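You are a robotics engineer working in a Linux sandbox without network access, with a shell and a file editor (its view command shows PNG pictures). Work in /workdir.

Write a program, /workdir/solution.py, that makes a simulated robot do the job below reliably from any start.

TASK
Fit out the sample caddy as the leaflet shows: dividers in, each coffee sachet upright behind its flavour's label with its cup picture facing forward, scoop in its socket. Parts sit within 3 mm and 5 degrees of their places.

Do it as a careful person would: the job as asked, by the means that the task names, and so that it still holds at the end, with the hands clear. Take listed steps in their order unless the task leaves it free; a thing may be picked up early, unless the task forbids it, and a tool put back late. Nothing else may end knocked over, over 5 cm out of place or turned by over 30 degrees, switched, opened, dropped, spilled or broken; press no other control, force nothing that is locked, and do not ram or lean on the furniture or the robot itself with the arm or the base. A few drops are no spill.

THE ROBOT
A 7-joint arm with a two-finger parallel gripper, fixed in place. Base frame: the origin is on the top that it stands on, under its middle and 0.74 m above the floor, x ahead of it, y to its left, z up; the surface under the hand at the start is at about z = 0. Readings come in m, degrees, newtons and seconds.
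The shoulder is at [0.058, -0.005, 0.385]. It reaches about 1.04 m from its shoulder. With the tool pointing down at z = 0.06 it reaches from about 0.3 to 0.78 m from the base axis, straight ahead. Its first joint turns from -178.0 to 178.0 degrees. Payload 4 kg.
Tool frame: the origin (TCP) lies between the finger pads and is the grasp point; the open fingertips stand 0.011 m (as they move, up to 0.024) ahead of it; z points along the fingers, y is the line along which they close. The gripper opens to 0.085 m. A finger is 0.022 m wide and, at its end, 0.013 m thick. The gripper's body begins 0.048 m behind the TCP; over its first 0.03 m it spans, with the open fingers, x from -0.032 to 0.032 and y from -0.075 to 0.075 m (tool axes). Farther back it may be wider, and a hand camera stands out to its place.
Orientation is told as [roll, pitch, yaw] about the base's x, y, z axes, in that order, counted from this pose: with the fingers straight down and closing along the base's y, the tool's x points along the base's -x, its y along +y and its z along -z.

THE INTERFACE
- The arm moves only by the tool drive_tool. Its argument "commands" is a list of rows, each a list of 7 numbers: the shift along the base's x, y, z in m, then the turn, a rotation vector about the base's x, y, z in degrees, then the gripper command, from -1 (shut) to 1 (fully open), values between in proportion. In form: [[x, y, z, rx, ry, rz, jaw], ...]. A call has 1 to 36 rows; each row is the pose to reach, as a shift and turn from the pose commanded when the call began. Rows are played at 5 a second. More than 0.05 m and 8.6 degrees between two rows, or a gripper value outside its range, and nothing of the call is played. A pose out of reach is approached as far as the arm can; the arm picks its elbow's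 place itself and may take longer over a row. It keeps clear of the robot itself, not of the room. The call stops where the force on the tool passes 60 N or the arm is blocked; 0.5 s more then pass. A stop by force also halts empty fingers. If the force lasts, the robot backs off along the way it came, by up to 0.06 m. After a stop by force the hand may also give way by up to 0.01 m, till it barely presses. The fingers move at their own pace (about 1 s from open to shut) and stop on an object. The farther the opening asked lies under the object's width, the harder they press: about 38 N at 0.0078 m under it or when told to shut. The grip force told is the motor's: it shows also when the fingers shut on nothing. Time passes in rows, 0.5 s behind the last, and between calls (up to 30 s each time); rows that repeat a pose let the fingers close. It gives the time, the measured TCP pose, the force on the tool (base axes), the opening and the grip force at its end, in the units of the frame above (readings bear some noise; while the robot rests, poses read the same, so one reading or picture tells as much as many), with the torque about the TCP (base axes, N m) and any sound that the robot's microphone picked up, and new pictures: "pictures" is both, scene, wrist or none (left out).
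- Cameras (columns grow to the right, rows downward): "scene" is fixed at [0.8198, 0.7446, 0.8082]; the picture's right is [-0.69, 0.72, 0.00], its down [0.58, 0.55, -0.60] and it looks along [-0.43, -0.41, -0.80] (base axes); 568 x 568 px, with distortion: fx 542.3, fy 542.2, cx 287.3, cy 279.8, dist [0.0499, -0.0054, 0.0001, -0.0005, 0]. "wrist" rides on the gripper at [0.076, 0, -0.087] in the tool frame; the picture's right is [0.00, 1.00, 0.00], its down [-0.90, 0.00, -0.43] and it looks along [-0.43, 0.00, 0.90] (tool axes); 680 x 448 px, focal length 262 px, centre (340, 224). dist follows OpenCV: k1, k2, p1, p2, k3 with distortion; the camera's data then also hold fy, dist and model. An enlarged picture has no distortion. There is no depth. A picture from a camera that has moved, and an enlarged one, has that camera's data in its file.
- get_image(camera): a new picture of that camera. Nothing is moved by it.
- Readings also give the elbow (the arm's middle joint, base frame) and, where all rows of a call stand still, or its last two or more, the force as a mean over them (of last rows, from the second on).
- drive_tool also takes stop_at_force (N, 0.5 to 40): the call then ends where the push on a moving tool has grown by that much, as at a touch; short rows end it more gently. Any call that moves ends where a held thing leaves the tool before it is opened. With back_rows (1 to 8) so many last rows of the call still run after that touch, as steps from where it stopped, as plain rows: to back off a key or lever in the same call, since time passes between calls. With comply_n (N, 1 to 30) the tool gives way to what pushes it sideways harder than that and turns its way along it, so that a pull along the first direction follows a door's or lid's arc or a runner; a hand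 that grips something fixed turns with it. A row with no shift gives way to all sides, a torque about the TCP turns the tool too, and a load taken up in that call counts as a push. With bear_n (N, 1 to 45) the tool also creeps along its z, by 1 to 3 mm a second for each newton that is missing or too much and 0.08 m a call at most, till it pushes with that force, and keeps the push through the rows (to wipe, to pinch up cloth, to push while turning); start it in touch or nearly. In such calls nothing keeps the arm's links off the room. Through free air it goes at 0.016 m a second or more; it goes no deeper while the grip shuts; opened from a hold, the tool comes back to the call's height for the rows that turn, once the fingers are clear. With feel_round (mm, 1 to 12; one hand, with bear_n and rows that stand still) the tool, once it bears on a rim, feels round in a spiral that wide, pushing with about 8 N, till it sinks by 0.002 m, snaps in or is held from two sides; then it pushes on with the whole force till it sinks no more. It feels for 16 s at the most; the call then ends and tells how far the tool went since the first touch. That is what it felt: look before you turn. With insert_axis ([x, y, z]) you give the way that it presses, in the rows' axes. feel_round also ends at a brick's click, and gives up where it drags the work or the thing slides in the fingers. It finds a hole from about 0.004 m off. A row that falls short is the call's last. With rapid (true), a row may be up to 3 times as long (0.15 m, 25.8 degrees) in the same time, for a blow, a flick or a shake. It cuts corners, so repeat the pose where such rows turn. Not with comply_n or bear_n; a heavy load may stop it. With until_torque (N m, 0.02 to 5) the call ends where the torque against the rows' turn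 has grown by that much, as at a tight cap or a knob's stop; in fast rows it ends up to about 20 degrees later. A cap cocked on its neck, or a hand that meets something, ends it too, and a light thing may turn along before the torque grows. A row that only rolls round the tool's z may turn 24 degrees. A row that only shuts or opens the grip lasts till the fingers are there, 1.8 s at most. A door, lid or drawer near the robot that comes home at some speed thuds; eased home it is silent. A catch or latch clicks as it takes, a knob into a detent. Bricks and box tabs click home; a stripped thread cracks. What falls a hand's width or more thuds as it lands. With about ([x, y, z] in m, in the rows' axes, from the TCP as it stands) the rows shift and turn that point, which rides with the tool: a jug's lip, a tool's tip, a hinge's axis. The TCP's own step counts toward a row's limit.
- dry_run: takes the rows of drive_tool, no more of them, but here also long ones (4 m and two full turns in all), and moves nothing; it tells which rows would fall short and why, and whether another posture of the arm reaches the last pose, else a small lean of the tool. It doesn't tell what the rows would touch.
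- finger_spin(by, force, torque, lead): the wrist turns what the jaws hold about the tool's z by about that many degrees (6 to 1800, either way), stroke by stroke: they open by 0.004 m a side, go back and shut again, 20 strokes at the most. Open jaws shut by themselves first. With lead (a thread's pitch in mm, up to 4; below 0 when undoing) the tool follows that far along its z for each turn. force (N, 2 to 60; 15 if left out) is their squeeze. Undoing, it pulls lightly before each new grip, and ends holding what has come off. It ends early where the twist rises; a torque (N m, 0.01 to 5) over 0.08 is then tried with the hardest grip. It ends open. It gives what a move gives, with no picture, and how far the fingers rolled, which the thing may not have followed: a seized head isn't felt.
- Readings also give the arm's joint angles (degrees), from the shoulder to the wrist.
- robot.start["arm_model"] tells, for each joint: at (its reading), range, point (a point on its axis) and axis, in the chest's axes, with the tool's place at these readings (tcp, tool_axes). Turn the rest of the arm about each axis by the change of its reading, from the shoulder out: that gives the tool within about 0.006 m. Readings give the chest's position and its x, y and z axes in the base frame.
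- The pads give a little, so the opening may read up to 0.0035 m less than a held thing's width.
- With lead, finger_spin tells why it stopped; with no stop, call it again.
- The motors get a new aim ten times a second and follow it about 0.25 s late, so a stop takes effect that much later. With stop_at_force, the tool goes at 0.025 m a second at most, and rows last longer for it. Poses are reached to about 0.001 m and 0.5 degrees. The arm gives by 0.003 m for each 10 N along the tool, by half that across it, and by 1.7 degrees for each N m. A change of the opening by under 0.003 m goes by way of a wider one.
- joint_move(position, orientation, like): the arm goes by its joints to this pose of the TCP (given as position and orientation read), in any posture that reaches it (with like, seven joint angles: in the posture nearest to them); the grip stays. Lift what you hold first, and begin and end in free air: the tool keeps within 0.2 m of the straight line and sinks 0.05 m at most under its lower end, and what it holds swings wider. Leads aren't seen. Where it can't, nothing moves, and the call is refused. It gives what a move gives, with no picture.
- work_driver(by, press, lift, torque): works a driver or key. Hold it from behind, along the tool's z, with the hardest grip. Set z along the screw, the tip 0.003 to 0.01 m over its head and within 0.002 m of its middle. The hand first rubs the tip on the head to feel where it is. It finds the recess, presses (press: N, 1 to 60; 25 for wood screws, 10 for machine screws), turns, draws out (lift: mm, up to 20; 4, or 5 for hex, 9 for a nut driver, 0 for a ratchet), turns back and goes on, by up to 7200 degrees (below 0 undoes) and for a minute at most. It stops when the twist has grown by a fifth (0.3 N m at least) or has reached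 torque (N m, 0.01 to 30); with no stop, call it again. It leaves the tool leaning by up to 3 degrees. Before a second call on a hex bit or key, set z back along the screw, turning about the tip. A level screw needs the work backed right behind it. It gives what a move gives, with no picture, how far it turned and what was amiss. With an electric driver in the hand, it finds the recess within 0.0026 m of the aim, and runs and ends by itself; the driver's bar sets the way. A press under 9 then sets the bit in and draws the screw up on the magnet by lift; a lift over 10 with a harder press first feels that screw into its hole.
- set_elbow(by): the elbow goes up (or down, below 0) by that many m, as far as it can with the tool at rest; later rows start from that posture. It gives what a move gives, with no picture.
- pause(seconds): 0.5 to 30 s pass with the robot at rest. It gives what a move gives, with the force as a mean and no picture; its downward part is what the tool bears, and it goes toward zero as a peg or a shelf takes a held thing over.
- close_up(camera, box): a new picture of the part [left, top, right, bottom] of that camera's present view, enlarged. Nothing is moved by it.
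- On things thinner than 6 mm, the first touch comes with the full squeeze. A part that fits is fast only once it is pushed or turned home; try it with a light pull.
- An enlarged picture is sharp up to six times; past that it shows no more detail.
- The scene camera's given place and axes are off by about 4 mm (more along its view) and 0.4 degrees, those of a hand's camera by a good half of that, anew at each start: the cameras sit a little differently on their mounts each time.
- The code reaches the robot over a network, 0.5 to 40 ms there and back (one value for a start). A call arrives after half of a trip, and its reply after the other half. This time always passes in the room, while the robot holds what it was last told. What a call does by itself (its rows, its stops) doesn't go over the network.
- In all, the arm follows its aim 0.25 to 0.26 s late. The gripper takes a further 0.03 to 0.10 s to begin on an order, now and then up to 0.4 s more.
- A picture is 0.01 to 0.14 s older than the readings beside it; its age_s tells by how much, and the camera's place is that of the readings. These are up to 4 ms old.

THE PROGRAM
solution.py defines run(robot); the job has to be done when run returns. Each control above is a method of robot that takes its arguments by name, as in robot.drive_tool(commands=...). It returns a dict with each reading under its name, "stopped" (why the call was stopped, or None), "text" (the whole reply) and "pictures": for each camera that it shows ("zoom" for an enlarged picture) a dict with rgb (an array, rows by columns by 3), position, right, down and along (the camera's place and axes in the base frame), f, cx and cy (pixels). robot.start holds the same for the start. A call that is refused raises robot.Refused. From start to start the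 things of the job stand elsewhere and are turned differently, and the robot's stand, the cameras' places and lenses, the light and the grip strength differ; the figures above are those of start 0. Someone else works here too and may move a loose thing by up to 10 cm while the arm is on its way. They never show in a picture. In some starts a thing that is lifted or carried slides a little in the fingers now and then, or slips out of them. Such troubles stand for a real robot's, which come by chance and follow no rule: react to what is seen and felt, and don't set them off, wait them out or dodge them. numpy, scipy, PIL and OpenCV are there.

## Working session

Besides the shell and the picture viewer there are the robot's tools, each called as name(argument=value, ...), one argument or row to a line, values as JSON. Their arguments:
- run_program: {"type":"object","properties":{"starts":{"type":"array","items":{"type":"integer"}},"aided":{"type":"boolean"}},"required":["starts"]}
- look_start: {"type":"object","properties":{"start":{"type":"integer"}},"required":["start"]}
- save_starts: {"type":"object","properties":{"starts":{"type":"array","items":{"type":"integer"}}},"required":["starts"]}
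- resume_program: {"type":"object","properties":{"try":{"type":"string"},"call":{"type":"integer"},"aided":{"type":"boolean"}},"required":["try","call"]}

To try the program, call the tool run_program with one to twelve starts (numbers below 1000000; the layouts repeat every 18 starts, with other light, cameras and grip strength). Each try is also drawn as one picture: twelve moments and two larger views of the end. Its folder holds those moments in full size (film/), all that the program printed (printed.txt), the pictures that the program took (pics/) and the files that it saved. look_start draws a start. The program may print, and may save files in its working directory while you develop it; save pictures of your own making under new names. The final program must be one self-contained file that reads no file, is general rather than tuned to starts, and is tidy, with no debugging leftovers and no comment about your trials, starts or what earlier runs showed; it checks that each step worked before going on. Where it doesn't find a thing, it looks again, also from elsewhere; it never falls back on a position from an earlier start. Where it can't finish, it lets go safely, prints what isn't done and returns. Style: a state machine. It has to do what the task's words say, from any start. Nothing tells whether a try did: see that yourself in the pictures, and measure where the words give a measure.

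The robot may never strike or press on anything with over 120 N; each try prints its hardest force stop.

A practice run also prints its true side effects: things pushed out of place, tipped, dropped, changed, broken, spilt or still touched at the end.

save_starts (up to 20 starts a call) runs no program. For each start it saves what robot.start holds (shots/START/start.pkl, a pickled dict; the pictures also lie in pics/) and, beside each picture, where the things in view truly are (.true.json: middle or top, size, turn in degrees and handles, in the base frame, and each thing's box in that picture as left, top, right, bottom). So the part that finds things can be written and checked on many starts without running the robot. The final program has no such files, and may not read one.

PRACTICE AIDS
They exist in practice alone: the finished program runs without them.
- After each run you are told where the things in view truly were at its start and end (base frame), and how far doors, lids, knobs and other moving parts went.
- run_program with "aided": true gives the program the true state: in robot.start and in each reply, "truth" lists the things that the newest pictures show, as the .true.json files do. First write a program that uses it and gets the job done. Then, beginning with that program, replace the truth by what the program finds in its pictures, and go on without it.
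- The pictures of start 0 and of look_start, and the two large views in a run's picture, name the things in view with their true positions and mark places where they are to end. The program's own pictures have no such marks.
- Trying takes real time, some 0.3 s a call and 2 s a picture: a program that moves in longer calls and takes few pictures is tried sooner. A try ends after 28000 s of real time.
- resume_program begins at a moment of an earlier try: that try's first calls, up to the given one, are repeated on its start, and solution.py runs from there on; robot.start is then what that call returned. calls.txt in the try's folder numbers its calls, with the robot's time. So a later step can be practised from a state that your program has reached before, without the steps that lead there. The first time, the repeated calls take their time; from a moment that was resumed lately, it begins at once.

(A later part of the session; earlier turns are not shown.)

```bash
cd /workdir && ls && wc -l src/*.py z_dev.py && cat dev.sh build.sh && cat src/a_geo.py src/c_view.py src/d_match.py
```

```text
__pycache__
base.py
build.sh
calib0.py
dev.py
dev.sh
ex3.py
ex4.py
ex5.py
ex6.py
ex7.py
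ex8.py
explore1.py
explore2.py
lay.py
m_motion.py
mont.py
montage.py
mount0.npy
par.sh
pics
runs
shots
solution.py
src
start0
t_board.py
t_board2.py
t_find.py
t_kin.py
tools.py
z_dev.py
   87 src/a_geo.py
  102 src/c_view.py
   79 src/d_match.py
  146 src/e_arm.py
  141 src/f_shapes.py
  156 src/g_find.py
  120 src/h_plan.py
  276 src/i_task.py
   46 z_dev.py
 1153 total
cd /workdir; ./build.sh src/[a-i]_*.py ${1:-z_dev.py}
#!/bin/bash
# usage: build.sh files... -> solution.py
cat "$@" > /workdir/solution.py && python3 -m py_compile /workdir/solution.py && wc -l /workdir/solution.py
"""Fit out the sample caddy: dividers, sachets behind their labels, scoop.

Lengths are in mm and angles in degrees. A pose is a 4 x 4 matrix in the base frame.
The frame of a part has its origin in the middle of its foot, x along it, y from its
front to its back and z up.
"""
from collections import Counter
from dataclasses import dataclass
from enum import Enum, auto
from itertools import product

import cv2
import numpy as np
from scipy.ndimage import gaussian_filter1d
from scipy.optimize import least_squares
from scipy.spatial.transform import Rotation

# ---------------------------------------------------------------------------- geometry

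X, Y, Z = np.eye(3)


def pose(at=(0, 0, 0), turn=(0, 0, 0)):
    """Poses from positions and rotation vectors; both may be stacked."""
    at, turn = np.broadcast_arrays(np.asarray(at, float), np.asarray(turn, float))
    T = np.zeros(at.shape[:-1] + (4, 4))
    R = Rotation.from_rotvec(np.radians(turn.reshape(-1, 3))).as_matrix()
    T[..., :3, :3], T[..., :3, 3], T[..., 3, 3] = R.reshape(at.shape + (3,)), at, 1
    return T


def turned(axis, angle):
    return pose(turn=np.multiply.outer(angle, axis))


def inverse(T):
    return np.linalg.inv(T)


def apply(T, points):
    return np.asarray(points, float) @ np.swapaxes(T[..., :3, :3], -1, -2) + T[..., None, :3, 3]


def spot(T, point=(0, 0, 0)):
    return T[..., :3, :3] @ np.asarray(point, float) + T[..., :3, 3]


def turn_of(T):
    return Rotation.from_matrix(T[..., :3, :3]).as_rotvec(degrees=True)


def norm(v):
    return np.linalg.norm(v, axis=-1)


def unit(v):
    return v / np.maximum(norm(v), 1e-9)[..., None]


def dot(a, b):
    return (a * b).sum(-1)


def wrap(angle, period=360):
    return (angle + period / 2) % period - period / 2


def heading(v):
    return np.degrees(np.arctan2(v[..., 1], v[..., 0]))


def angle_about(axis, a, b):
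    return np.degrees(np.arctan2(dot(axis, np.cross(a, b)), dot(a, b) - dot(a, axis) * dot(b, axis)))


def angle_between(a, b):
    return np.degrees(np.arccos(np.clip(dot(unit(a), unit(b)), -1, 1)))


def grid(*axes):
    return np.stack(np.meshgrid(*axes, indexing="ij"), -1).reshape(-1, len(axes)).astype(float)


def span(low, high, step):
    return np.linspace(low, high, int(np.ceil(abs(high - low) / step)) + 1)


# ---------------------------------------------------------------------------- pictures

MAT, WOOD, PAPER, ORANGE, BROWN, BLUE, LIT = range(7)
MAT_COLOUR = np.array([96.0, 124.0, 100.0])     # every picture is balanced to this


def ramp(value, zero, one):
    return np.clip((value - zero) / (one - zero), 0, 1)


def chroma(rgb):
    """How red and how yellow the pixels are, whatever their brightness."""
    red, green, blue = np.moveaxis(np.log(rgb + 8), -1, 0)
    return red - green, green - blue


def tones(rgb):
    """For each material, how much each pixel looks like it (1) or like the bare mat instead (below 0)."""
    red, yellow = chroma(rgb)
    light = rgb[..., 0]
    mat = ramp(red, -0.06, -0.16) * ramp(yellow, 0.02, 0.14) * ramp(yellow, 0.55, 0.4)
    ruddy = ramp(red - yellow / 2, 0.01, 0.09) * ramp(light, 200, 150) * ramp(yellow, 0.7, 0.55)
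    dusky = ramp(light, 135, 95) * ramp(yellow, 0.46, 0.36)
    materials = [ramp(red, 0.02, 0.12) * ramp(yellow, 0.1, 0.2) * ramp(yellow, 0.85, 0.7),
                 ramp(red, -0.12, -0.04) * ramp(red, 0.15, 0.08) * ramp(yellow, 0.52, 0.38) * ramp(light, 90, 140),
                 ramp(red, 0.22, 0.34) * ramp(yellow, 0.52, 0.78),
                 ramp(red, 0.02, 0.11) * np.maximum(ruddy, dusky),
                 ramp(red, -0.05, -0.2) * ramp(yellow, 0.1, -0.08),
                 ramp(light, 60, 260)]
    return np.stack([mat] + [material - 0.6 * mat for material in materials]).astype(np.float32)


class View:
    """A picture with the place of the camera that took it."""

    def __init__(self, picture, hidden=()):
        self.rgb = cv2.GaussianBlur(picture["rgb"].astype(np.float32), (0, 0), 0.6)
        axes = np.column_stack([picture[name] for name in ("right", "down", "along")])
        self.told = pose(1000 * np.asarray(picture["position"]), turn_of(axes))
        self.focal = picture["f"], picture.get("fy", picture["f"])
        self.centre = picture["cx"] - 0.5, picture["cy"] - 0.5
        self.lens = picture.get("dist")
        self.place(np.eye(4))
        self.balance(np.ones(3))
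        self.blind = np.zeros(self.rgb.shape[:2], np.uint8)
        self.blind[[0, -1]] = 1
        for corners in hidden:
            outline = np.stack(self.pixels(corners)[:2], -1)
            cv2.fillConvexPoly(self.blind, cv2.convexHull(outline.astype(np.int32)), 1)

    def place(self, mount):
        """Correct the camera's pose by the error of its mount."""
        self.pose = self.told @ mount
        self.eye = spot(self.pose)

    def balance(self, gain):
        self.gain, self.maps = gain.astype(np.float32), {}

    def project(self, local):
        depth = np.maximum(local[..., 2], 1)
        x, y = local[..., 0] / depth, local[..., 1] / depth
        if self.lens is not None:
            square = np.minimum(x * x + y * y, 1)
            bulge = 1 + square * (self.lens[0] + square * (self.lens[1] + square * self.lens[4]))
            x, y = x * bulge, y * bulge
        return self.centre[0] + self.focal[0] * x, self.centre[1] + self.focal[1] * y, depth

    def pixels(self, points):
        return self.project((points - self.eye) @ self.pose[:3, :3])

    def colours(self, u, v):
        """Balanced colours at these pixels; NaN where nothing of the room is seen."""
        return lookup(np.where(self.blind[..., None], np.nan, self.rgb * self.gain), u, v)

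    def likeness(self, tone, u, v, blur=0):
        """How much these pixels look like the given materials; NaN where nothing is seen."""
        level = int(np.round(np.log2(max(blur, 0.5)))) + 1
        if 0 not in self.maps:
            self.tones = tones(self.rgb * self.gain)
        for k in {0, level} - set(self.maps):
            maps = [cv2.GaussianBlur(m, (0, 0), 2 ** (k - 1)) if k else m for m in self.tones]
            self.maps[k] = np.vstack(np.where(self.blind, np.nan, maps))
        height = len(self.rgb)
        return lookup(self.maps[level], u, np.clip(v, 0, height - 1) + height * tone)


def lookup(image, u, v):
    """The image's values between its pixels."""
    size = u.size + -u.size % 1000
    maps = [np.resize(np.clip(w, -9, 9999).astype(np.float32), size).reshape(-1, 1000) for w in (u, v)]
    values = cv2.remap(image, *maps, cv2.INTER_LINEAR, borderValue=(np.nan,) * 3)
    return values.reshape(size, -1)[:u.size].reshape(u.shape + image.shape[2:])


def colour_gain(views, points):
    """The factors that give the mat, seen at some of these points, its true colour."""
    seen = np.vstack([view.colours(*view.pixels(points)[:2]) / view.gain for view in views])
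    red, yellow = chroma(seen)
    green = (red < -0.08) & (yellow > 0) & (yellow < 0.5)
    return MAT_COLOUR / np.median(seen[green], axis=0) if green.sum() > 50 else np.ones(3)


# ---------------------------------------------------------------------------- matching

RANDOM = np.random.default_rng(0)


def marks(tone, at, out=(0, 0, 0), face=(0, 0, 0), depth=9):
    """Rows that describe a thing's look: points of one material. Where out is given, the
    material ends that way, and lasts for depth the other way. Where face is given, the
    point shows only from that side."""
    at = np.atleast_2d(at)
    return np.column_stack([np.broadcast_to(v, (len(at), n)) for v, n in
                            ((at, 3), (out, 3), (face, 3), (depth, 1), (tone, 1))]).astype(np.float32)


def evidence(look, poses, views, scale):
    """Per pose: how well the materials match, how clear their edges are, and how many views show it.
    Views count the more the more steeply they look down, as less is hidden from them."""
    at, out, face, depth, tone = look[:, :3], look[:, 3:6], look[:, 6:9], look[:, 9:10], look[:, 10]
    edge = out.any(axis=1)
    points = np.vstack([at - out * np.minimum(scale, depth), (at + out * scale)[edge]])
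    tone = np.concatenate([tone, tone[edge]])
    steep = np.array([unit(view.eye - spot(poses))[:, 2] ** 4 for view in views], np.float32)
    groups = (look[:, 10:] == np.unique(tone)).astype(np.float32)
    match, shown = np.zeros((2, len(poses), groups.shape[1]))
    contrast, edges = np.zeros((2, len(poses)))
    for view, worth in zip(views, ramp(steep / steep.max(axis=0), 0.2, 1)):
        if not worth.any():
            continue
        local = (inverse(view.pose) @ poses[worth > 0]).astype(np.float32)
        u, v, distance = view.project(points @ local[:, :3, :3].transpose(0, 2, 1) + local[:, None, :3, 3])
        like = view.likeness(tone, u, v, 0.5 * scale * view.focal[0] / max(distance[:, 0].mean(), 80))
        eye = -((local[:, None, :3, 3] @ local[:, :3, :3])[:, 0] + at.mean(axis=0))
        weight = np.where(face.any(axis=1), ramp(unit(eye) @ face.T, 0.08, 0.25), 1) * worth[worth > 0, None]
        inside = like[:, :len(look)]
        step = inside[:, edge] - like[:, len(look):]
        match[worth > 0] += np.nan_to_num(inside * weight) @ groups
        shown[worth > 0] += (np.isfinite(inside) * weight) @ groups
        contrast[worth > 0] += np.nansum(step * weight[:, edge], axis=1)
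        edges[worth > 0] += np.sum(np.isfinite(step) * weight[:, edge], axis=1)
    match = np.prod(np.maximum(match / (shown + 1e-6), 0.01), axis=1) ** (1 / groups.shape[1])
    return match, contrast / (edges + 1e-6), shown.sum(axis=1) / len(look)


def score(look, poses, views, scale):
    """How well the pictures bear out each of the poses."""
    batches = np.array_split(poses, 1 + len(poses) * len(look) // 300000)
    match, contrast, shown = np.hstack([evidence(look, batch, views, scale) for batch in batches])
    if look[:, 3:6].any():
        match = match ** 2 * (contrast + 0.03)
    return match * shown / (shown + 0.3)


def refine(look, start, views, spread, scales):
    """The best pose near start. spread tells how far to search along and about the thing's axes."""
    pivot, reach = look[:, :3].mean(axis=0), np.array(spread, float)
    mean, cover = np.zeros(6), np.diag(reach ** 2)

    def posed(steps):
        return start @ pose(pivot + steps[..., :3], steps[..., 3:]) @ pose(-pivot)

    for scale in scales:
        for _ in range(3):
            steps = RANDOM.multivariate_normal(mean, cover, 40 * np.count_nonzero(reach))
            steps[0] = mean
            best = steps[np.argsort(-score(look, posed(steps), views, scale))[:len(steps) // 8]]
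            cover = (best - mean).T @ (best - mean) / len(best) + np.diag((reach * scale / 60) ** 2)
            mean = best.mean(axis=0)
    return posed(mean)


def peaks(poses, values, apart, count):
    """The best poses, no two of them nearer than apart."""
    found, values = [], values.copy()
    while len(found) < count and values.max(initial=0) > 0:
        found.append(poses[values.argmax()])
        values[norm(spot(poses) - spot(found[-1])) < apart] = 0
    return np.reshape(found, (-1, 4, 4))
```

```bash
cd /workdir && cat src/e_arm.py src/f_shapes.py
```

```text
# ---------------------------------------------------------------------------- the arm

DOWN = np.diag([1.0, -1.0, -1.0, 1.0])
CAMERA = pose((76, 0, -87)) @ turned(Y, -25.4) @ turned(Z, 90)      # in the tool's frame


def tool_pose(at, yaw, lean=0):
    return pose(at) @ turned(Z, yaw) @ turned(Y, lean) @ DOWN


def moved(T, shift):
    return pose(shift) @ T


def yaw_and_tilt(T):
    """An orientation as a turn about the vertical and then a tilt (a rotation vector)."""
    tilt = unit(np.cross(-Z, T[:3, 2])) * angle_between(-Z, T[:3, 2])
    return heading((pose(turn=-tilt) @ T)[:3, 0]), tilt


def tip_reach(opening):
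    """How far the fingertips stand ahead of the TCP."""
    return 24 - 13 * (opening / 85) ** 2.6


def hand_outline(opening):
    """Convex lumps that cover what the wrist camera sees of the hand."""
    half, tip = opening / 2, tip_reach(opening)
    lumps = [grid([-8, 19], [-110, 110], [-60, -33])]
    for side in (-1, 1):
        pad = grid([-12, 12], [side * (half - 1), side * (half + 14)], [tip - 40, tip + 1])
        knuckle = grid([-14, 16], [side * (half - 1), side * (half + 34)], [tip - 70, tip - 46])
        lumps += [pad, knuckle]
    return lumps


class Arm:
    """Moves the tool and keeps the last readings."""

    def __init__(self, robot):
        self.robot, self.opening = robot, 85.0
        model = robot.start["arm_model"]
        joints = 1000 * np.array(model["point"])
        self.shoulder = 1000 * np.array(robot.start["chest position"]) + [*joints[0, :2], joints[1, 2]]
        self.upper, self.fore = norm(joints[3] - joints[1]), norm(joints[5] - joints[3])
        self.hand = norm(1000 * np.array(model["tcp"]) - joints[5])
        self.note(robot.start)

    def note(self, reply):
        turn = Rotation.from_euler("xyz", reply["orientation"], degrees=True).as_rotvec(degrees=True)
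        self.pose = pose(1000 * np.array(reply["position"]), turn) @ turned(Y, 180)
        self.at, self.width = spot(self.pose), 1000 * reply["width"]
        self.force = np.array(reply.get("mean force", reply["force"]))
        self.joints = np.array(reply["joint angles"])
        self.stopped, self.fell_short = reply["stopped"], "out of reach" in reply["text"]
        _, _, side, up = self.arm_plane(self.pose)
        elbow = 1000 * np.array(reply["elbow"]) - self.shoulder
        self.swivel = np.arctan2(elbow @ side, elbow @ up)

    def arm_plane(self, T):
        reach = spot(T, (0, 0, -self.hand)) - self.shoulder
        side = unit(np.cross(Z, reach))
        return norm(reach), unit(reach), side, np.cross(unit(reach), side)

    def posture(self, T, swivel):
        """The wrist's distance from the shoulder and the last three joint angles at tool poses."""
        reach, ahead, side, up = self.arm_plane(T)
        along = (self.upper ** 2 - self.fore ** 2 + reach ** 2) / (2 * reach)
        across = np.sqrt(np.maximum(self.upper ** 2 - along ** 2, 1))
        elbow = ahead * along[..., None] + (up * np.cos(swivel) + side * np.sin(swivel)) * across[..., None]
        fore, tool = unit(ahead * reach[..., None] - elbow), T[..., :3, 2]
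        bend = unit(np.cross(fore, tool))
        return (reach, -angle_about(fore, unit(np.cross(elbow, fore)), bend), angle_between(fore, tool),
                wrap(180 - angle_about(tool, bend, T[..., :3, 1])))

    def strain(self, T):
        """0 for easy tool poses, growing to 1 at the arm's limits."""
        strains = []
        for swivel in (0, self.swivel):
            reach, twist, bend, roll = self.posture(T, swivel)
            strains += [(reach - 690) / 32, (310 - reach) / 55, (abs(twist) - 60) / 50,
                        (28 - bend) / 18, (bend - 98) / 16, (abs(roll) - 145) / 25]
        return np.maximum(np.max(strains, axis=0), 0)

    def route(self, start, goal, step=40):
        """Poses along the straight line, turning the way round that the wrist allows."""
        (yaw, tilt), (end_yaw, end_tilt) = yaw_and_tilt(start), yaw_and_tilt(goal)
        short = wrap(end_yaw - yaw)
        routes = []
        for turn in (short, short - np.copysign(360, short))[:1 + int(abs(short) > 12)]:
            count = max(norm(spot(goal) - spot(start)) / step, (abs(turn) + norm(end_tilt - tilt)) / 7.5, 1)
            part = np.linspace(0, 1, int(np.ceil(count)) + 1)[1:, None]
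            routes.append(pose(spot(start) + part * (spot(goal) - spot(start)), tilt + part * (end_tilt - tilt))
                          @ turned(Z, yaw + part[:, 0] * turn) @ DOWN)
        return min(routes, key=lambda poses: len(poses) + 100 * self.jam(start, poses))

    def jam(self, start, poses):
        """Whether the last joint would have to pass its stop on the way."""
        roll = self.posture(np.concatenate([[start], poses]), self.swivel)[3]
        return bool(np.any(abs(np.diff(roll)) > 180))

    def drive(self, start, poses, **options):
        jaw = np.clip(self.opening / 42.5 - 1, -1, 1)
        rows = [[*(spot(T) - spot(start)) / 1000, *turn_of(T @ inverse(start)), jaw] for T in poses]
        self.note(self.robot.drive_tool(commands=np.array(rows).tolist(), **options))
        return not (self.stopped or self.fell_short)

    def follow(self, poses, **options):
        """Go through the poses; False if the arm was stopped or fell short."""
        start, poses = self.pose, [*poses, poses[-1]]
        for batch in np.array_split(np.array(poses), 1 + (len(poses) - 1) // 22):
            if not self.drive(start, batch, **options):
                return False
            start = batch[-1]
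        return True

    def move(self, goal, step=40, **options):
        return self.follow(self.route(self.pose, goal, step), **options)

    def shift(self, by, step=40, **options):
        return self.move(moved(self.pose, by), step, **options)

    def unwind(self, goal):
        """Rise, and go by the joints to an easy posture high above the goal."""
        self.shift(max(340 - self.at[2], 0) * Z)
        above = tool_pose((*spot(goal)[:2], 340), yaw_and_tilt(goal)[0], 0)
        outward = (spot(above) - self.shoulder) * [1, 1, 0]
        above = moved(above, unit(outward) * (np.clip(norm(outward), 380, 600) - norm(outward)))
        angles = Rotation.from_matrix((above @ turned(Y, 180))[:3, :3]).as_euler("xyz", degrees=True)
        like = [heading(outward), 30, 0, 90, 0, 60, self.posture(above, 0)[3]]
        try:
            self.note(self.robot.joint_move(position=(spot(above) / 1000).tolist(), orientation=angles.tolist(),
                                            like=np.array(like).tolist()))
        except self.robot.Refused:
            return False
        return not self.stopped

    def grip(self, opening):
        self.opening = opening
        self.drive(self.pose, [self.pose] * 2)

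    def picture(self):
        picture = self.robot.get_image(camera="wrist")["pictures"]["wrist"]
        return View(picture, [apply(self.pose, lump) for lump in hand_outline(self.width)])


# ---------------------------------------------------------------------------- the things

def rim_look(tone, x, y, z, step):
    """The edges of a level rectangle with these ranges of x and y."""
    return np.vstack([look for k, side in enumerate((-1, 1)) for look in (
        marks(tone, grid(span(x[0] + 4, x[1] - 4, step), [y[k]], [z]), side * Y),
        marks(tone, grid([x[k]], span(y[0] + 4, y[1] - 4, step / 2), [z]), side * X))])


def divider_look(tone, length, slots, slot_heights):
    half = length / 2
    along = span(-half + 5, half - 5, length / 12)
    look = [marks(tone, grid(along, [0], [32, 46]))]
    for side in (-1, 1):
        look += [marks(WOOD, grid(along, [2 * side], [56]), unit(side * Y + Z), depth=3),
                 marks(WOOD, grid(along[::2], [2 * side], [0]), unit(side * Y - Z), depth=3),
                 marks(WOOD, grid([half * side], [0], span(20, 55, 5)), side * X),
                 marks(WOOD, grid(np.array(slots) - 2.5 * side, [0], slot_heights), side * X)]
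    return np.vstack(look)


def sachet_look(tone):
    def on_face(side, xs, heights):
        points = grid(xs, [side], heights)
        points[:, 1] *= np.interp(points[:, 2], (20, 58, 86), (8.8, 5.8, 0.8))
        points[:, 1] *= np.sqrt(1 - (points[:, 0] / 35) ** 2)
        return points

    along = span(-30, 30, 7.5)
    look = [marks(tone, on_face(-1, along[1:-1], [63, 81]), face=-Y),
            marks(PAPER, on_face(1, along[2:-2], [62, 69, 76]), face=Y)]
    for side in (-1, 1):
        look += [marks(tone, on_face(side, along[::2], [94]), face=side * Y),
                 marks(PAPER, on_face(side, [-22, 22], [35, 50]), face=side * Y),
                 marks(tone, grid(along, [0], [100]), unit(Z - side * Y), side * Y),
                 marks(tone, grid([34 * side], [0], span(62, 97, 5)), side * X, depth=3.5),
                 marks(PAPER, grid([34 * side], [0], [20, 35, 50]), side * X),
                 marks(PAPER, grid(along, [0], [100]), side * Y, depth=0),
                 marks(PAPER, grid([34 * side], [-0.3, 0, 0.3], [100]), side * X)]
    return np.vstack(look)


def scoop_look():
    def circle(count):
        return turned(Y, np.arange(count) * 360 / count)[:, :3, 0]

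    dome = np.vstack([circle(count) * np.cos(up) + Y * np.sin(up)
                      for count, up in ((20, 0), (16, 0.4), (12, 0.8), (8, 1.2), (1, np.pi / 2))])
    around = np.tile(circle(8)[:, [0, 2, 1]], (5, 1))
    handle = 5 * around + np.outer(np.repeat(span(4, 68, 16), 8), Z)
    return np.vstack([marks(WOOD, BOWL + 18 * dome, dome), marks(WOOD, BOWL + 17 * circle(20), -Y),
                      marks(WOOD, handle, around, depth=5), marks(WOOD, grid([-2, 0, 2], [0], [0]), -Z),
                      marks(WOOD, grid([0], [0], span(10, 100, 10)))])


def crest_look(tone, length):
    """The top edge of a divider, which is what tells it from the caddy's own wood."""
    along = span(-length / 2 + 6, length / 2 - 6, length / 20)
    return np.vstack([marks(tone, grid(along, [2 * side], [56]), side * Y, depth=2) for side in (-1, 1)])


@dataclass(eq=False)
class Kind:
    """A sort of part."""
    name: str
    size: tuple
    tone: int
    look: np.ndarray
    usual: float            # the score of its look where it is in plain view
    lying: tuple            # tilt and lift of the part on its back and on its front
    crest: np.ndarray = None        # its look in the caddy
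    solid: list = None      # boxes that enclose it, as (low corner, high corner)
    reversible: bool = False
    drop: float = 0         # it may be let go this far above its seat

    def __post_init__(self):
        self.length, thickness, self.height = self.size
        corner = np.array([self.length / 2, thickness / 2, 0])
        self.solid = self.solid or [(-corner, corner + self.height * Z)]
        self.crest = self.look if self.crest is None else self.crest
        self.body = np.vstack([grid(*(span(a, b, 12) for a, b in zip(*box))) for box in self.solid])

    def rests(self, standing):
        if standing:
            return [np.eye(4)]
        return [pose(lift * Z, tilt * X) for tilt, lift in self.lying[self.reversible:]]


BOWL = np.array([0.0, -6.0, 91.0])      # the middle of the scoop's rim
FLAT = ((-90, 2), (90, 2))
LONG = Kind("long divider", (229, 4, 56), WOOD, divider_look(WOOD, 229, (-38, 38), (35, 43, 51)), 0.4, FLAT,
            crest_look(LIT, 229), reversible=True)
SHORT = Kind("short divider", (73, 4, 56), BROWN, divider_look(BROWN, 73, (-13, 13), (5, 13, 21)), 0.22, FLAT,
             crest_look(BROWN, 73), reversible=True, drop=20)
POUCH = [((-34, -9, 0), (34, 9, 58)), ((-34, -5, 58), (34, 5, 78)), ((-34, -2, 78), (34, 2, 100))]
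SACHETS = [Kind(f"{flavour} sachet", (68, 18, 100), tone, sachet_look(tone), 0.18, ((-92, 9.5), (92, 9.5)), solid=POUCH)
           for flavour, tone in (("medium roast", ORANGE), ("chocolate", BROWN), ("vanilla nut", BLUE))]
SCOOP = Kind("scoop", (36, 18, 109), WOOD, scoop_look(), 0.32, ((-85.6, 5), (89.2, 5)),
             solid=[((-5, -5, 0), (5, 5, 75)), ((-18, -6, 73), (18, 12, 109))], drop=12)

BOARD_HALF = np.array([357.5, 157.5])
BOARD_TOP = 8
BOARD_LOOK = np.vstack([rim_look(MAT, BOARD_HALF[0] * np.array([-1, 1]), BOARD_HALF[1] * np.array([-1, 1]), 0, 50),
                        marks(MAT, grid(span(-300, 300, 150), [-100, 0, 100], [0]))])

# The caddy's origin is on the mat, under the middle of its box; the labels face -y.
FLOOR, RIM, SOCKET_TOP = 6, 51, 42
CADDY_RIM = rim_look(WOOD, (-121, 121), (-44, 44), RIM, 5)
CADDY_LOOK = np.vstack([CADDY_RIM[::3], rim_look(WOOD, (121, 153), (-16, 16), SOCKET_TOP, 8),
                        marks(WOOD, grid([-90, -30, 30, 90, 126, 148], [-11, 11], [SOCKET_TOP]))])
CADDY_SOLID = [((-121, -44, 0), (121, 44, RIM)), ((121, -16, 0), (153, 16, SOCKET_TOP))]
CADDY_WALLS = [((-121, -44, 0), (121, -37, RIM)), ((-121, 37, 0), (121, 44, RIM)), ((-121, -44, 0), (121, 44, FLOOR)),
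               ((-121, -44, 0), (-112, 44, RIM)), ((112, -44, 0), (121, 44, RIM)), CADDY_SOLID[1]]
COLUMNS, ROWS = (-76, 0, 76), (26, 0, -26)
SOCKET = (137, 0, FLOOR)


@dataclass(eq=False)
class Part:
    kind: Kind
    pose: np.ndarray


@dataclass(eq=False)
class Job:
    """One step of the leaflet: a kind of part and its seat in the caddy."""
    kind: Kind
    seat: np.ndarray
    where: str
    done: bool = False
    tries: int = 0


def leaflet_steps(labels):
    jobs = [Job(LONG, pose((0, y, FLOOR)), where) for y, where in ((13, "back grooves"), (-13, "front grooves"))]
    jobs += [Job(SHORT, pose((x, 0, FLOOR), 90 * Z), where) for x, where in ((-38, "left slots"), (38, "right slots"))]
    jobs += [Job(kind, pose((x, y, FLOOR)), f"{row} row") for y, row in zip(ROWS, ("back", "middle", "front"))
             for x, kind in zip(COLUMNS, labels)]
    return jobs + [Job(SCOOP, pose(SOCKET), "socket")]
```

```bash
cd /workdir && cat src/g_find.py src/h_plan.py
```

```text
# ---------------------------------------------------------------------------- finding things

def upright(T):
    return T[2, 2] > 0.94


def search(look, tone, anchor, clear, rest, places, views, turns):
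    """Poses, and their scores, of a thing that rests on the mat with its anchor over one of the places.
    Only places are tried where the anchor has this tone and a ring of the radius clear hasn't."""
    rest = moved(rest, spot(rest, anchor) * [-1, -1, 0])
    centre = spot(rest, anchor)
    ring = centre + clear * turned(Z, np.arange(0, 360, 45))[:, :3, 0]
    likely = np.subtract(*(score(marks(tone, at), pose(places), views, 4) for at in (centre, ring)))
    best = np.argsort(-likely)[:12000 // len(turns) + 400]
    poses = (pose(places[best])[:, None] @ turned(Z, turns) @ rest).reshape(-1, 4, 4)
    return poses, score(look[::2], poses, views, 5)


def board_places(board, step, margin):
    half = BOARD_HALF + margin
    return apply(board, grid(span(-half[0], half[0], step), span(-half[1], half[1], step), [0]))


def find_board(views):
    """The pose of the green mat, or None."""
    places = grid(span(-300, 1000, 20), span(-1000, 1000, 20), [BOARD_TOP])
    for view in views:
        view.balance(colour_gain([view], places))
    green = score(marks(MAT, grid([-60, 0, 60], [-60, 0, 60], [0])), pose(places), views, 30) > 0.15
    if not green.any():
        return None
    poses = (pose(places[green])[:, None] @ turned(Z, np.arange(0, 180, 6))).reshape(-1, 4, 4)
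    found = np.array([refine(BOARD_LOOK, T, views, (12, 12, 0, 0, 0, 3), (16, 8, 4))
                      for T in peaks(poses, score(BOARD_LOOK, poses, views, 24), 40, 3)])
    values = score(BOARD_LOOK, found, views, 6)
    return found[values.argmax()] if values.max() > 0.1 else None


def find_caddy(board, views):
    """The caddy's pose to a few mm, or None."""
    found = search(CADDY_LOOK, WOOD, (0, 0, 30), 75, np.eye(4), board_places(board, 6, 0), views, np.arange(0, 360, 4))
    found = [refine(CADDY_LOOK, T @ turned(Z, turn), views, (5, 5, 0, 0, 0, 3), (5, 3))
             for T in peaks(*found, 20, 3) for turn in (0, 180)]
    values = score(CADDY_LOOK, np.array(found).reshape(-1, 4, 4), views, 3) if found else np.zeros(1)
    return found[values.argmax()] if values.max() > 0.1 else None


def rim_edges(caddy, view, reach):
    """Where the caddy's rim meets the mat in a view: its points, their pixels, their normals."""
    points, out = apply(caddy, CADDY_RIM[:, :3]), CADDY_RIM[:, 3:6] @ caddy[:3, :3].T
    pixel, ahead, outer = (np.stack(view.pixels(points + step)[:2], -1) for step in (0, np.cross(Z, out), out))
    normal = unit(ahead - pixel)[:, ::-1] * [1, -1]
    normal *= np.sign(dot(normal, outer - pixel))[:, None]
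    steps = span(-1, 1, 0.04) * (reach * np.median(norm(outer - pixel)) + 3)
    u, v = np.moveaxis(pixel[:, None] + steps[:, None] * normal[:, None], -1, 0)
    redness = np.nan_to_num(view.colours(u, v) @ [1, -0.8, 0])
    fall = -gaussian_filter1d(redness, 0.8 / (steps[1] - steps[0]), axis=1, order=1)
    sharp = np.maximum(fall - 0.6 * fall.max(axis=1, keepdims=True), 0) + 1e-9
    pixel = pixel + normal * (sharp @ steps / sharp.sum(axis=1))[:, None]
    inner, outer = (view.likeness(tone, *(pixel + side * normal).T) for tone, side in ((WOOD, -2), (MAT, 2.5)))
    clear = (inner > 0.5) & (outer > 0.5) & (dot(points - view.eye, out) > 0)
    return CADDY_RIM[clear, :3], pixel[clear], normal[clear]


def fit_rim(caddy, mount, views, free_mount):
    """Fit the caddy's pose to its rim in the pictures, and if asked the camera's place on the hand.
    Returns both and the number of rim points that agree."""
    doubt = np.array([3, 3, 1, *[1] * 3, *[0.1] * 3] if free_mount else [1, 1, 0.4])

    def poses(x):
        return caddy @ pose((*x[:2], 0), x[2] * Z), mount @ pose(x[3:6], x[6:]) if free_mount else mount

    def misfit(x):
        placed, mounted = poses(x)
        errors = [0.5 * x / doubt]
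        for view, (points, pixel, normal) in zip(views, edges):
            u, v, _ = view.project(apply(inverse(view.told @ mounted) @ placed, points))
            errors.append(dot(np.column_stack([u, v]) - pixel, normal))
        return np.concatenate(errors)

    x = np.zeros(len(doubt))
    for reach in (4, 2, 1):
        for view in views:
            view.place(poses(x)[1])
        edges = [rim_edges(poses(x)[0], view, reach) for view in views]
        x = least_squares(misfit, x, loss="cauchy", f_scale=0.3 * reach, max_nfev=20).x
    return *poses(x), np.count_nonzero(abs(misfit(x)[len(x):]) < 0.7)


def read_labels(caddy, views):
    """The kind of sachet that belongs to each column, or None if the labels aren't clear."""
    def support(kind, x):
        label = marks(kind.tone, grid(x + span(-24, 24, 6), [-44.3], [22, 30, 38]), face=-Y)
        return score(label, caddy[None], views, 1)[0]

    table = np.array([[support(kind, x) for kind in SACHETS] for x in COLUMNS])
    order = table.argmax(axis=1)
    return [SACHETS[k] for k in order] if len(set(order)) == 3 and table.max(axis=1).min() > 0.15 else None


def distance_to(solid, T, points):
    """Signed distance from the points to the boxes of a thing at the pose T."""
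    local = (points - spot(T)) @ T[:3, :3]
    outside = [np.maximum(low - local, local - high) for low, high in solid]
    return np.min([norm(np.maximum(d, 0)) + np.minimum(d.max(axis=-1), 0) for d in outside], axis=0)


def find_parts(kind, places, views, standing, taken, count):
    """The likeliest poses of parts of this kind, away from the things in taken."""
    anchor = (0, 0, kind.height - (6 if standing else 18))
    turns = np.arange(0, 180 if kind.reversible and standing else 360, min(700 // kind.length, 15))
    for solid, T in taken:
        places = places[distance_to(solid, T, places + Z * (30 if standing else 3)) > 6]
    poses, values = map(np.concatenate, zip(*(search(kind.look, kind.tone, anchor, 45, rest, places, views, turns)
                                              for rest in kind.rests(standing))))
    found, anchors = [], spot(poses, anchor)
    while len(found) < count and values.max() > 0.01:
        best = values.argmax()
        found.append(settle(kind, poses[best], views, 4))
        values[(distance_to(kind.solid, found[-1], anchors) < 12) | (norm(anchors - anchors[best]) < 12)] = 0
    return found


def quality(kind, T, views):
    """How surely the pictures show this part at T."""
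    return score(kind.look, T[None], views, 2)[0] / kind.usual


def settle(kind, T, views, reach):
    """The pose near T that fits the pictures best."""
    turn = reach * 100 / (kind.length - 20)
    starts = [T] if kind.reversible else [T, T @ turned(Z, 180)]
    spread = (kind.length / 40 * reach, reach, 0, 0, 0, turn)
    found = np.array([refine(kind.look, start, views, spread, (4, 2)) for start in starts])
    return refine(kind.look, found[score(kind.look, found, views, 2).argmax()], views, np.divide(spread, 4), (2, 1))


def overlap(part, other):
    return distance_to(other.kind.solid, other.pose, apply(part.pose, part.kind.body)).clip(-1, 4).mean() < 3.3


def find_loose(wanted, places, views, standing, taken):
    """Parts of the wanted kinds (a Counter), the surest first and no two in one place."""
    found, taken = [], list(taken)
    for group in ([LONG], SACHETS, [SHORT], [SCOOP]):
        guesses = [Part(kind, T) for kind in group if wanted[kind] > 0
                   for T in find_parts(kind, places, views, standing, taken, wanted[kind] + 2)]
        rated = [(quality(part.kind, part.pose, views), part) for part in guesses]
        for value, part in sorted(rated, key=lambda pair: -pair[0]):
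            room = wanted[part.kind] - sum(other.kind is part.kind for other in found)
            if value > 0.4 and room and not any(overlap(part, other) for other in found):
                found.append(part)
                taken.append((part.kind.solid, part.pose))
    return found


# ---------------------------------------------------------------------------- planning

STAND = [((-110, -140, 0), (135, 225, 100)), ((-105, 120, 0), (-15, 210, 900)), ((5, -55, 0), (115, 55, 450))]


def hand_points(opening):
    """Points on the outside of the fingers, the gripper, the camera and the wrist."""
    half, tip = opening / 2, tip_reach(opening)
    ring = turned(Z, np.arange(0, 360, 30))[:, :3, 0]
    finger = np.vstack([grid(span(-11, 11, 5.5), [half, half + 7], [tip]),
                        grid([-11, 0, 11], [half, half + 13], tip - np.array([6, 14, 22, 30])),
                        grid([-19, 0, 19], [half + 5, half + 20, half + 34], tip - np.array([44, 60]))])
    return np.vstack([finger, finger * [1, -1, 1], grid([-32, 0, 32], span(-75, 75, 19), [-48, -78]),
                      grid([58, 80, 100], [-22, 0, 22], [-120, -72]), grid([-68, 110], [-48, 0, 48], [-145, -185]),
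                      *(48 * ring - back * Z for back in (105, 145, 210, 280, 350))])


class Room:
    """What is in the arm's way."""

    def __init__(self, board, caddy=None, parts=()):
        self.board = board
        self.things = [(STAND, np.eye(4))] + [(part.kind.solid, part.pose) for part in parts]
        if caddy is not None:
            self.things.append((CADDY_WALLS, caddy))
        self.front_known = caddy is not None

    def clearance(self, poses, points):
        """For each pose, how near the points come to anything. The leaflet leans back behind the board,
        and beside the board there may be things lying on the table."""
        points = apply(poses, points)
        x, y, z = np.moveaxis((points - spot(self.board)) @ self.board[:3, :3], -1, 0)
        back = y if self.front_known else abs(y)
        leaflet = np.maximum((170 + 0.55 * z - back) / 1.14, z - 275)
        beside = np.maximum(np.minimum(BOARD_HALF[0] + 60 - abs(x), BOARD_HALF[1] + 90 - abs(y)), z - 90)
        gaps = np.minimum(np.minimum(leaflet, beside), z + 4)
        near = points[..., 2] < 150
        gaps = np.minimum(gaps, distance_to(*self.things[0], points))
        for solid, T in self.things[1:]:
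            gaps[near] = np.minimum(gaps[near], distance_to(solid, T, points[near]))
        return gaps.min(axis=-1)


@dataclass
class Plan:
    """How to take a part and where to put it."""
    part: Part
    grasp: np.ndarray       # the tool's pose in the part's frame
    opening: float
    width: float
    target: np.ndarray      # the part's pose at the end
    cost: float


def pinches(kind):
    """Grasps across the thickness at the top of a standing part: poses, preferences, opening, width."""
    yaw, lean = grid([0, 180], span(-45, 45, 3)).T
    tools = tool_pose((0, 0, 0), yaw, lean)
    if kind is SCOOP:
        return moved(tools, BOWL + 9 * Y - 8 * tools[:, :3, 2]), abs(lean), 45, 18
    return moved(tools, (kind.height - 8) * Z - 14 * tools[:, :3, 2]), abs(lean), 24, min(kind.size[1], 4)


def hardship(arm, room, tools, opening):
    """The cost of working at these tool poses: infinite where the arm can't, or where it would touch."""
    strain = np.max([arm.strain(T) for T in (tools, moved(tools, 90 * Z), tools @ pose(-35 * Z))], axis=0)
    cost = np.full(strain.shape, np.inf)
    able = strain < 1
    if able.any():
        gap = np.min([room.clearance(tools[able] @ pose(-back * Z), hand_points(opening)) for back in (0, 18)], axis=0)
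        cost[able] = np.where(gap > 0, 60 * strain[able] + 5 * np.maximum(4 - gap, 0), np.inf)
    return cost


def best_plan(arm, room, part, grasps, targets, drop=0):
    """The cheapest way to bring the part to one of the targets, or None."""
    tools, cost, opening, width = grasps
    picks, puts = part.pose @ tools, targets[:, None] @ tools
    cost = 0.5 * cost + hardship(arm, room, picks, opening)
    able = np.isfinite(cost)
    if not able.any():
        return None
    tools, picks, puts = tools[able], picks[able], puts[:, able]
    rolls = [arm.posture(T, 0)[3] for T in (picks, puts)]
    cost = cost[able] + hardship(arm, room, moved(puts, drop * Z), width + 10)
    cost += (abs(rolls[0] - arm.joints[6]) + abs(rolls[1] - rolls[0])) / 40
    target, tool = np.unravel_index(cost.argmin(), cost.shape)
    return Plan(part, tools[tool], opening, width, targets[target], cost.min()) if cost.min() < np.inf else None


def viewpoint(arm, room, eyes, subject, yaws=range(0, 360, 15)):
    """An easy tool pose with the camera at or near one of the eyes and the subject in clear view."""
    options = grid(range(len(eyes)), [-40, 0, 40], [-40, 0, 40], [0, 30, 60], yaws, [-30, -20, -10, 0, 10])
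    eye, offset, yaw, lean = options[:, 0].astype(int), options[:, 1:4], options[:, 4], options[:, 5]
    tools = tool_pose((0, 0, 0), yaw, lean)
    tools = moved(tools, np.asarray(eyes)[eye] + offset - spot(tools @ CAMERA))
    rays = apply(inverse(tools @ CAMERA), subject)
    across, down = np.degrees(np.arctan2(np.moveaxis(rays[..., :2], -1, 0), rays[..., 2]))
    cost = np.mean((across / 15) ** 2 + ((down + 14) / 5) ** 2, axis=1) + norm(offset * [1, 1, 0.4]) / 3
    cost += 100 * arm.strain(tools) + abs(arm.posture(tools, arm.swivel)[3] - arm.joints[6]) / 15
    best = np.argsort(cost)[:300]
    gap = room.clearance(tools[best], hand_points(arm.opening))
    return tools[best[np.argmin(cost[best] + 10 * np.maximum(15 - gap, 0))]]


def journey(arm, room, goal, points):
    """Poses from here to the goal: up, across as low as is clear, and down."""
    options = []
    for height in span(min(arm.at[2], goal[2, 3]), 400, 20):
        start, end = (moved(T, max(height - T[2, 3], 0) * Z) for T in (arm.pose, goal))
        across = arm.route(start, end)
        gap = room.clearance(np.concatenate([[start], arm.route(start, end, 15)]), points).min()
        legs = [arm.route(arm.pose, start), across, arm.route(end, goal)]
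        options.append((min(gap, 12), -height, [T for leg, moves in zip(legs, (
            height > arm.at[2], True, height > goal[2, 3])) if moves for T in leg]))
        if gap >= 12:
            break
    return max(options, key=lambda option: option[:2])[2]
```

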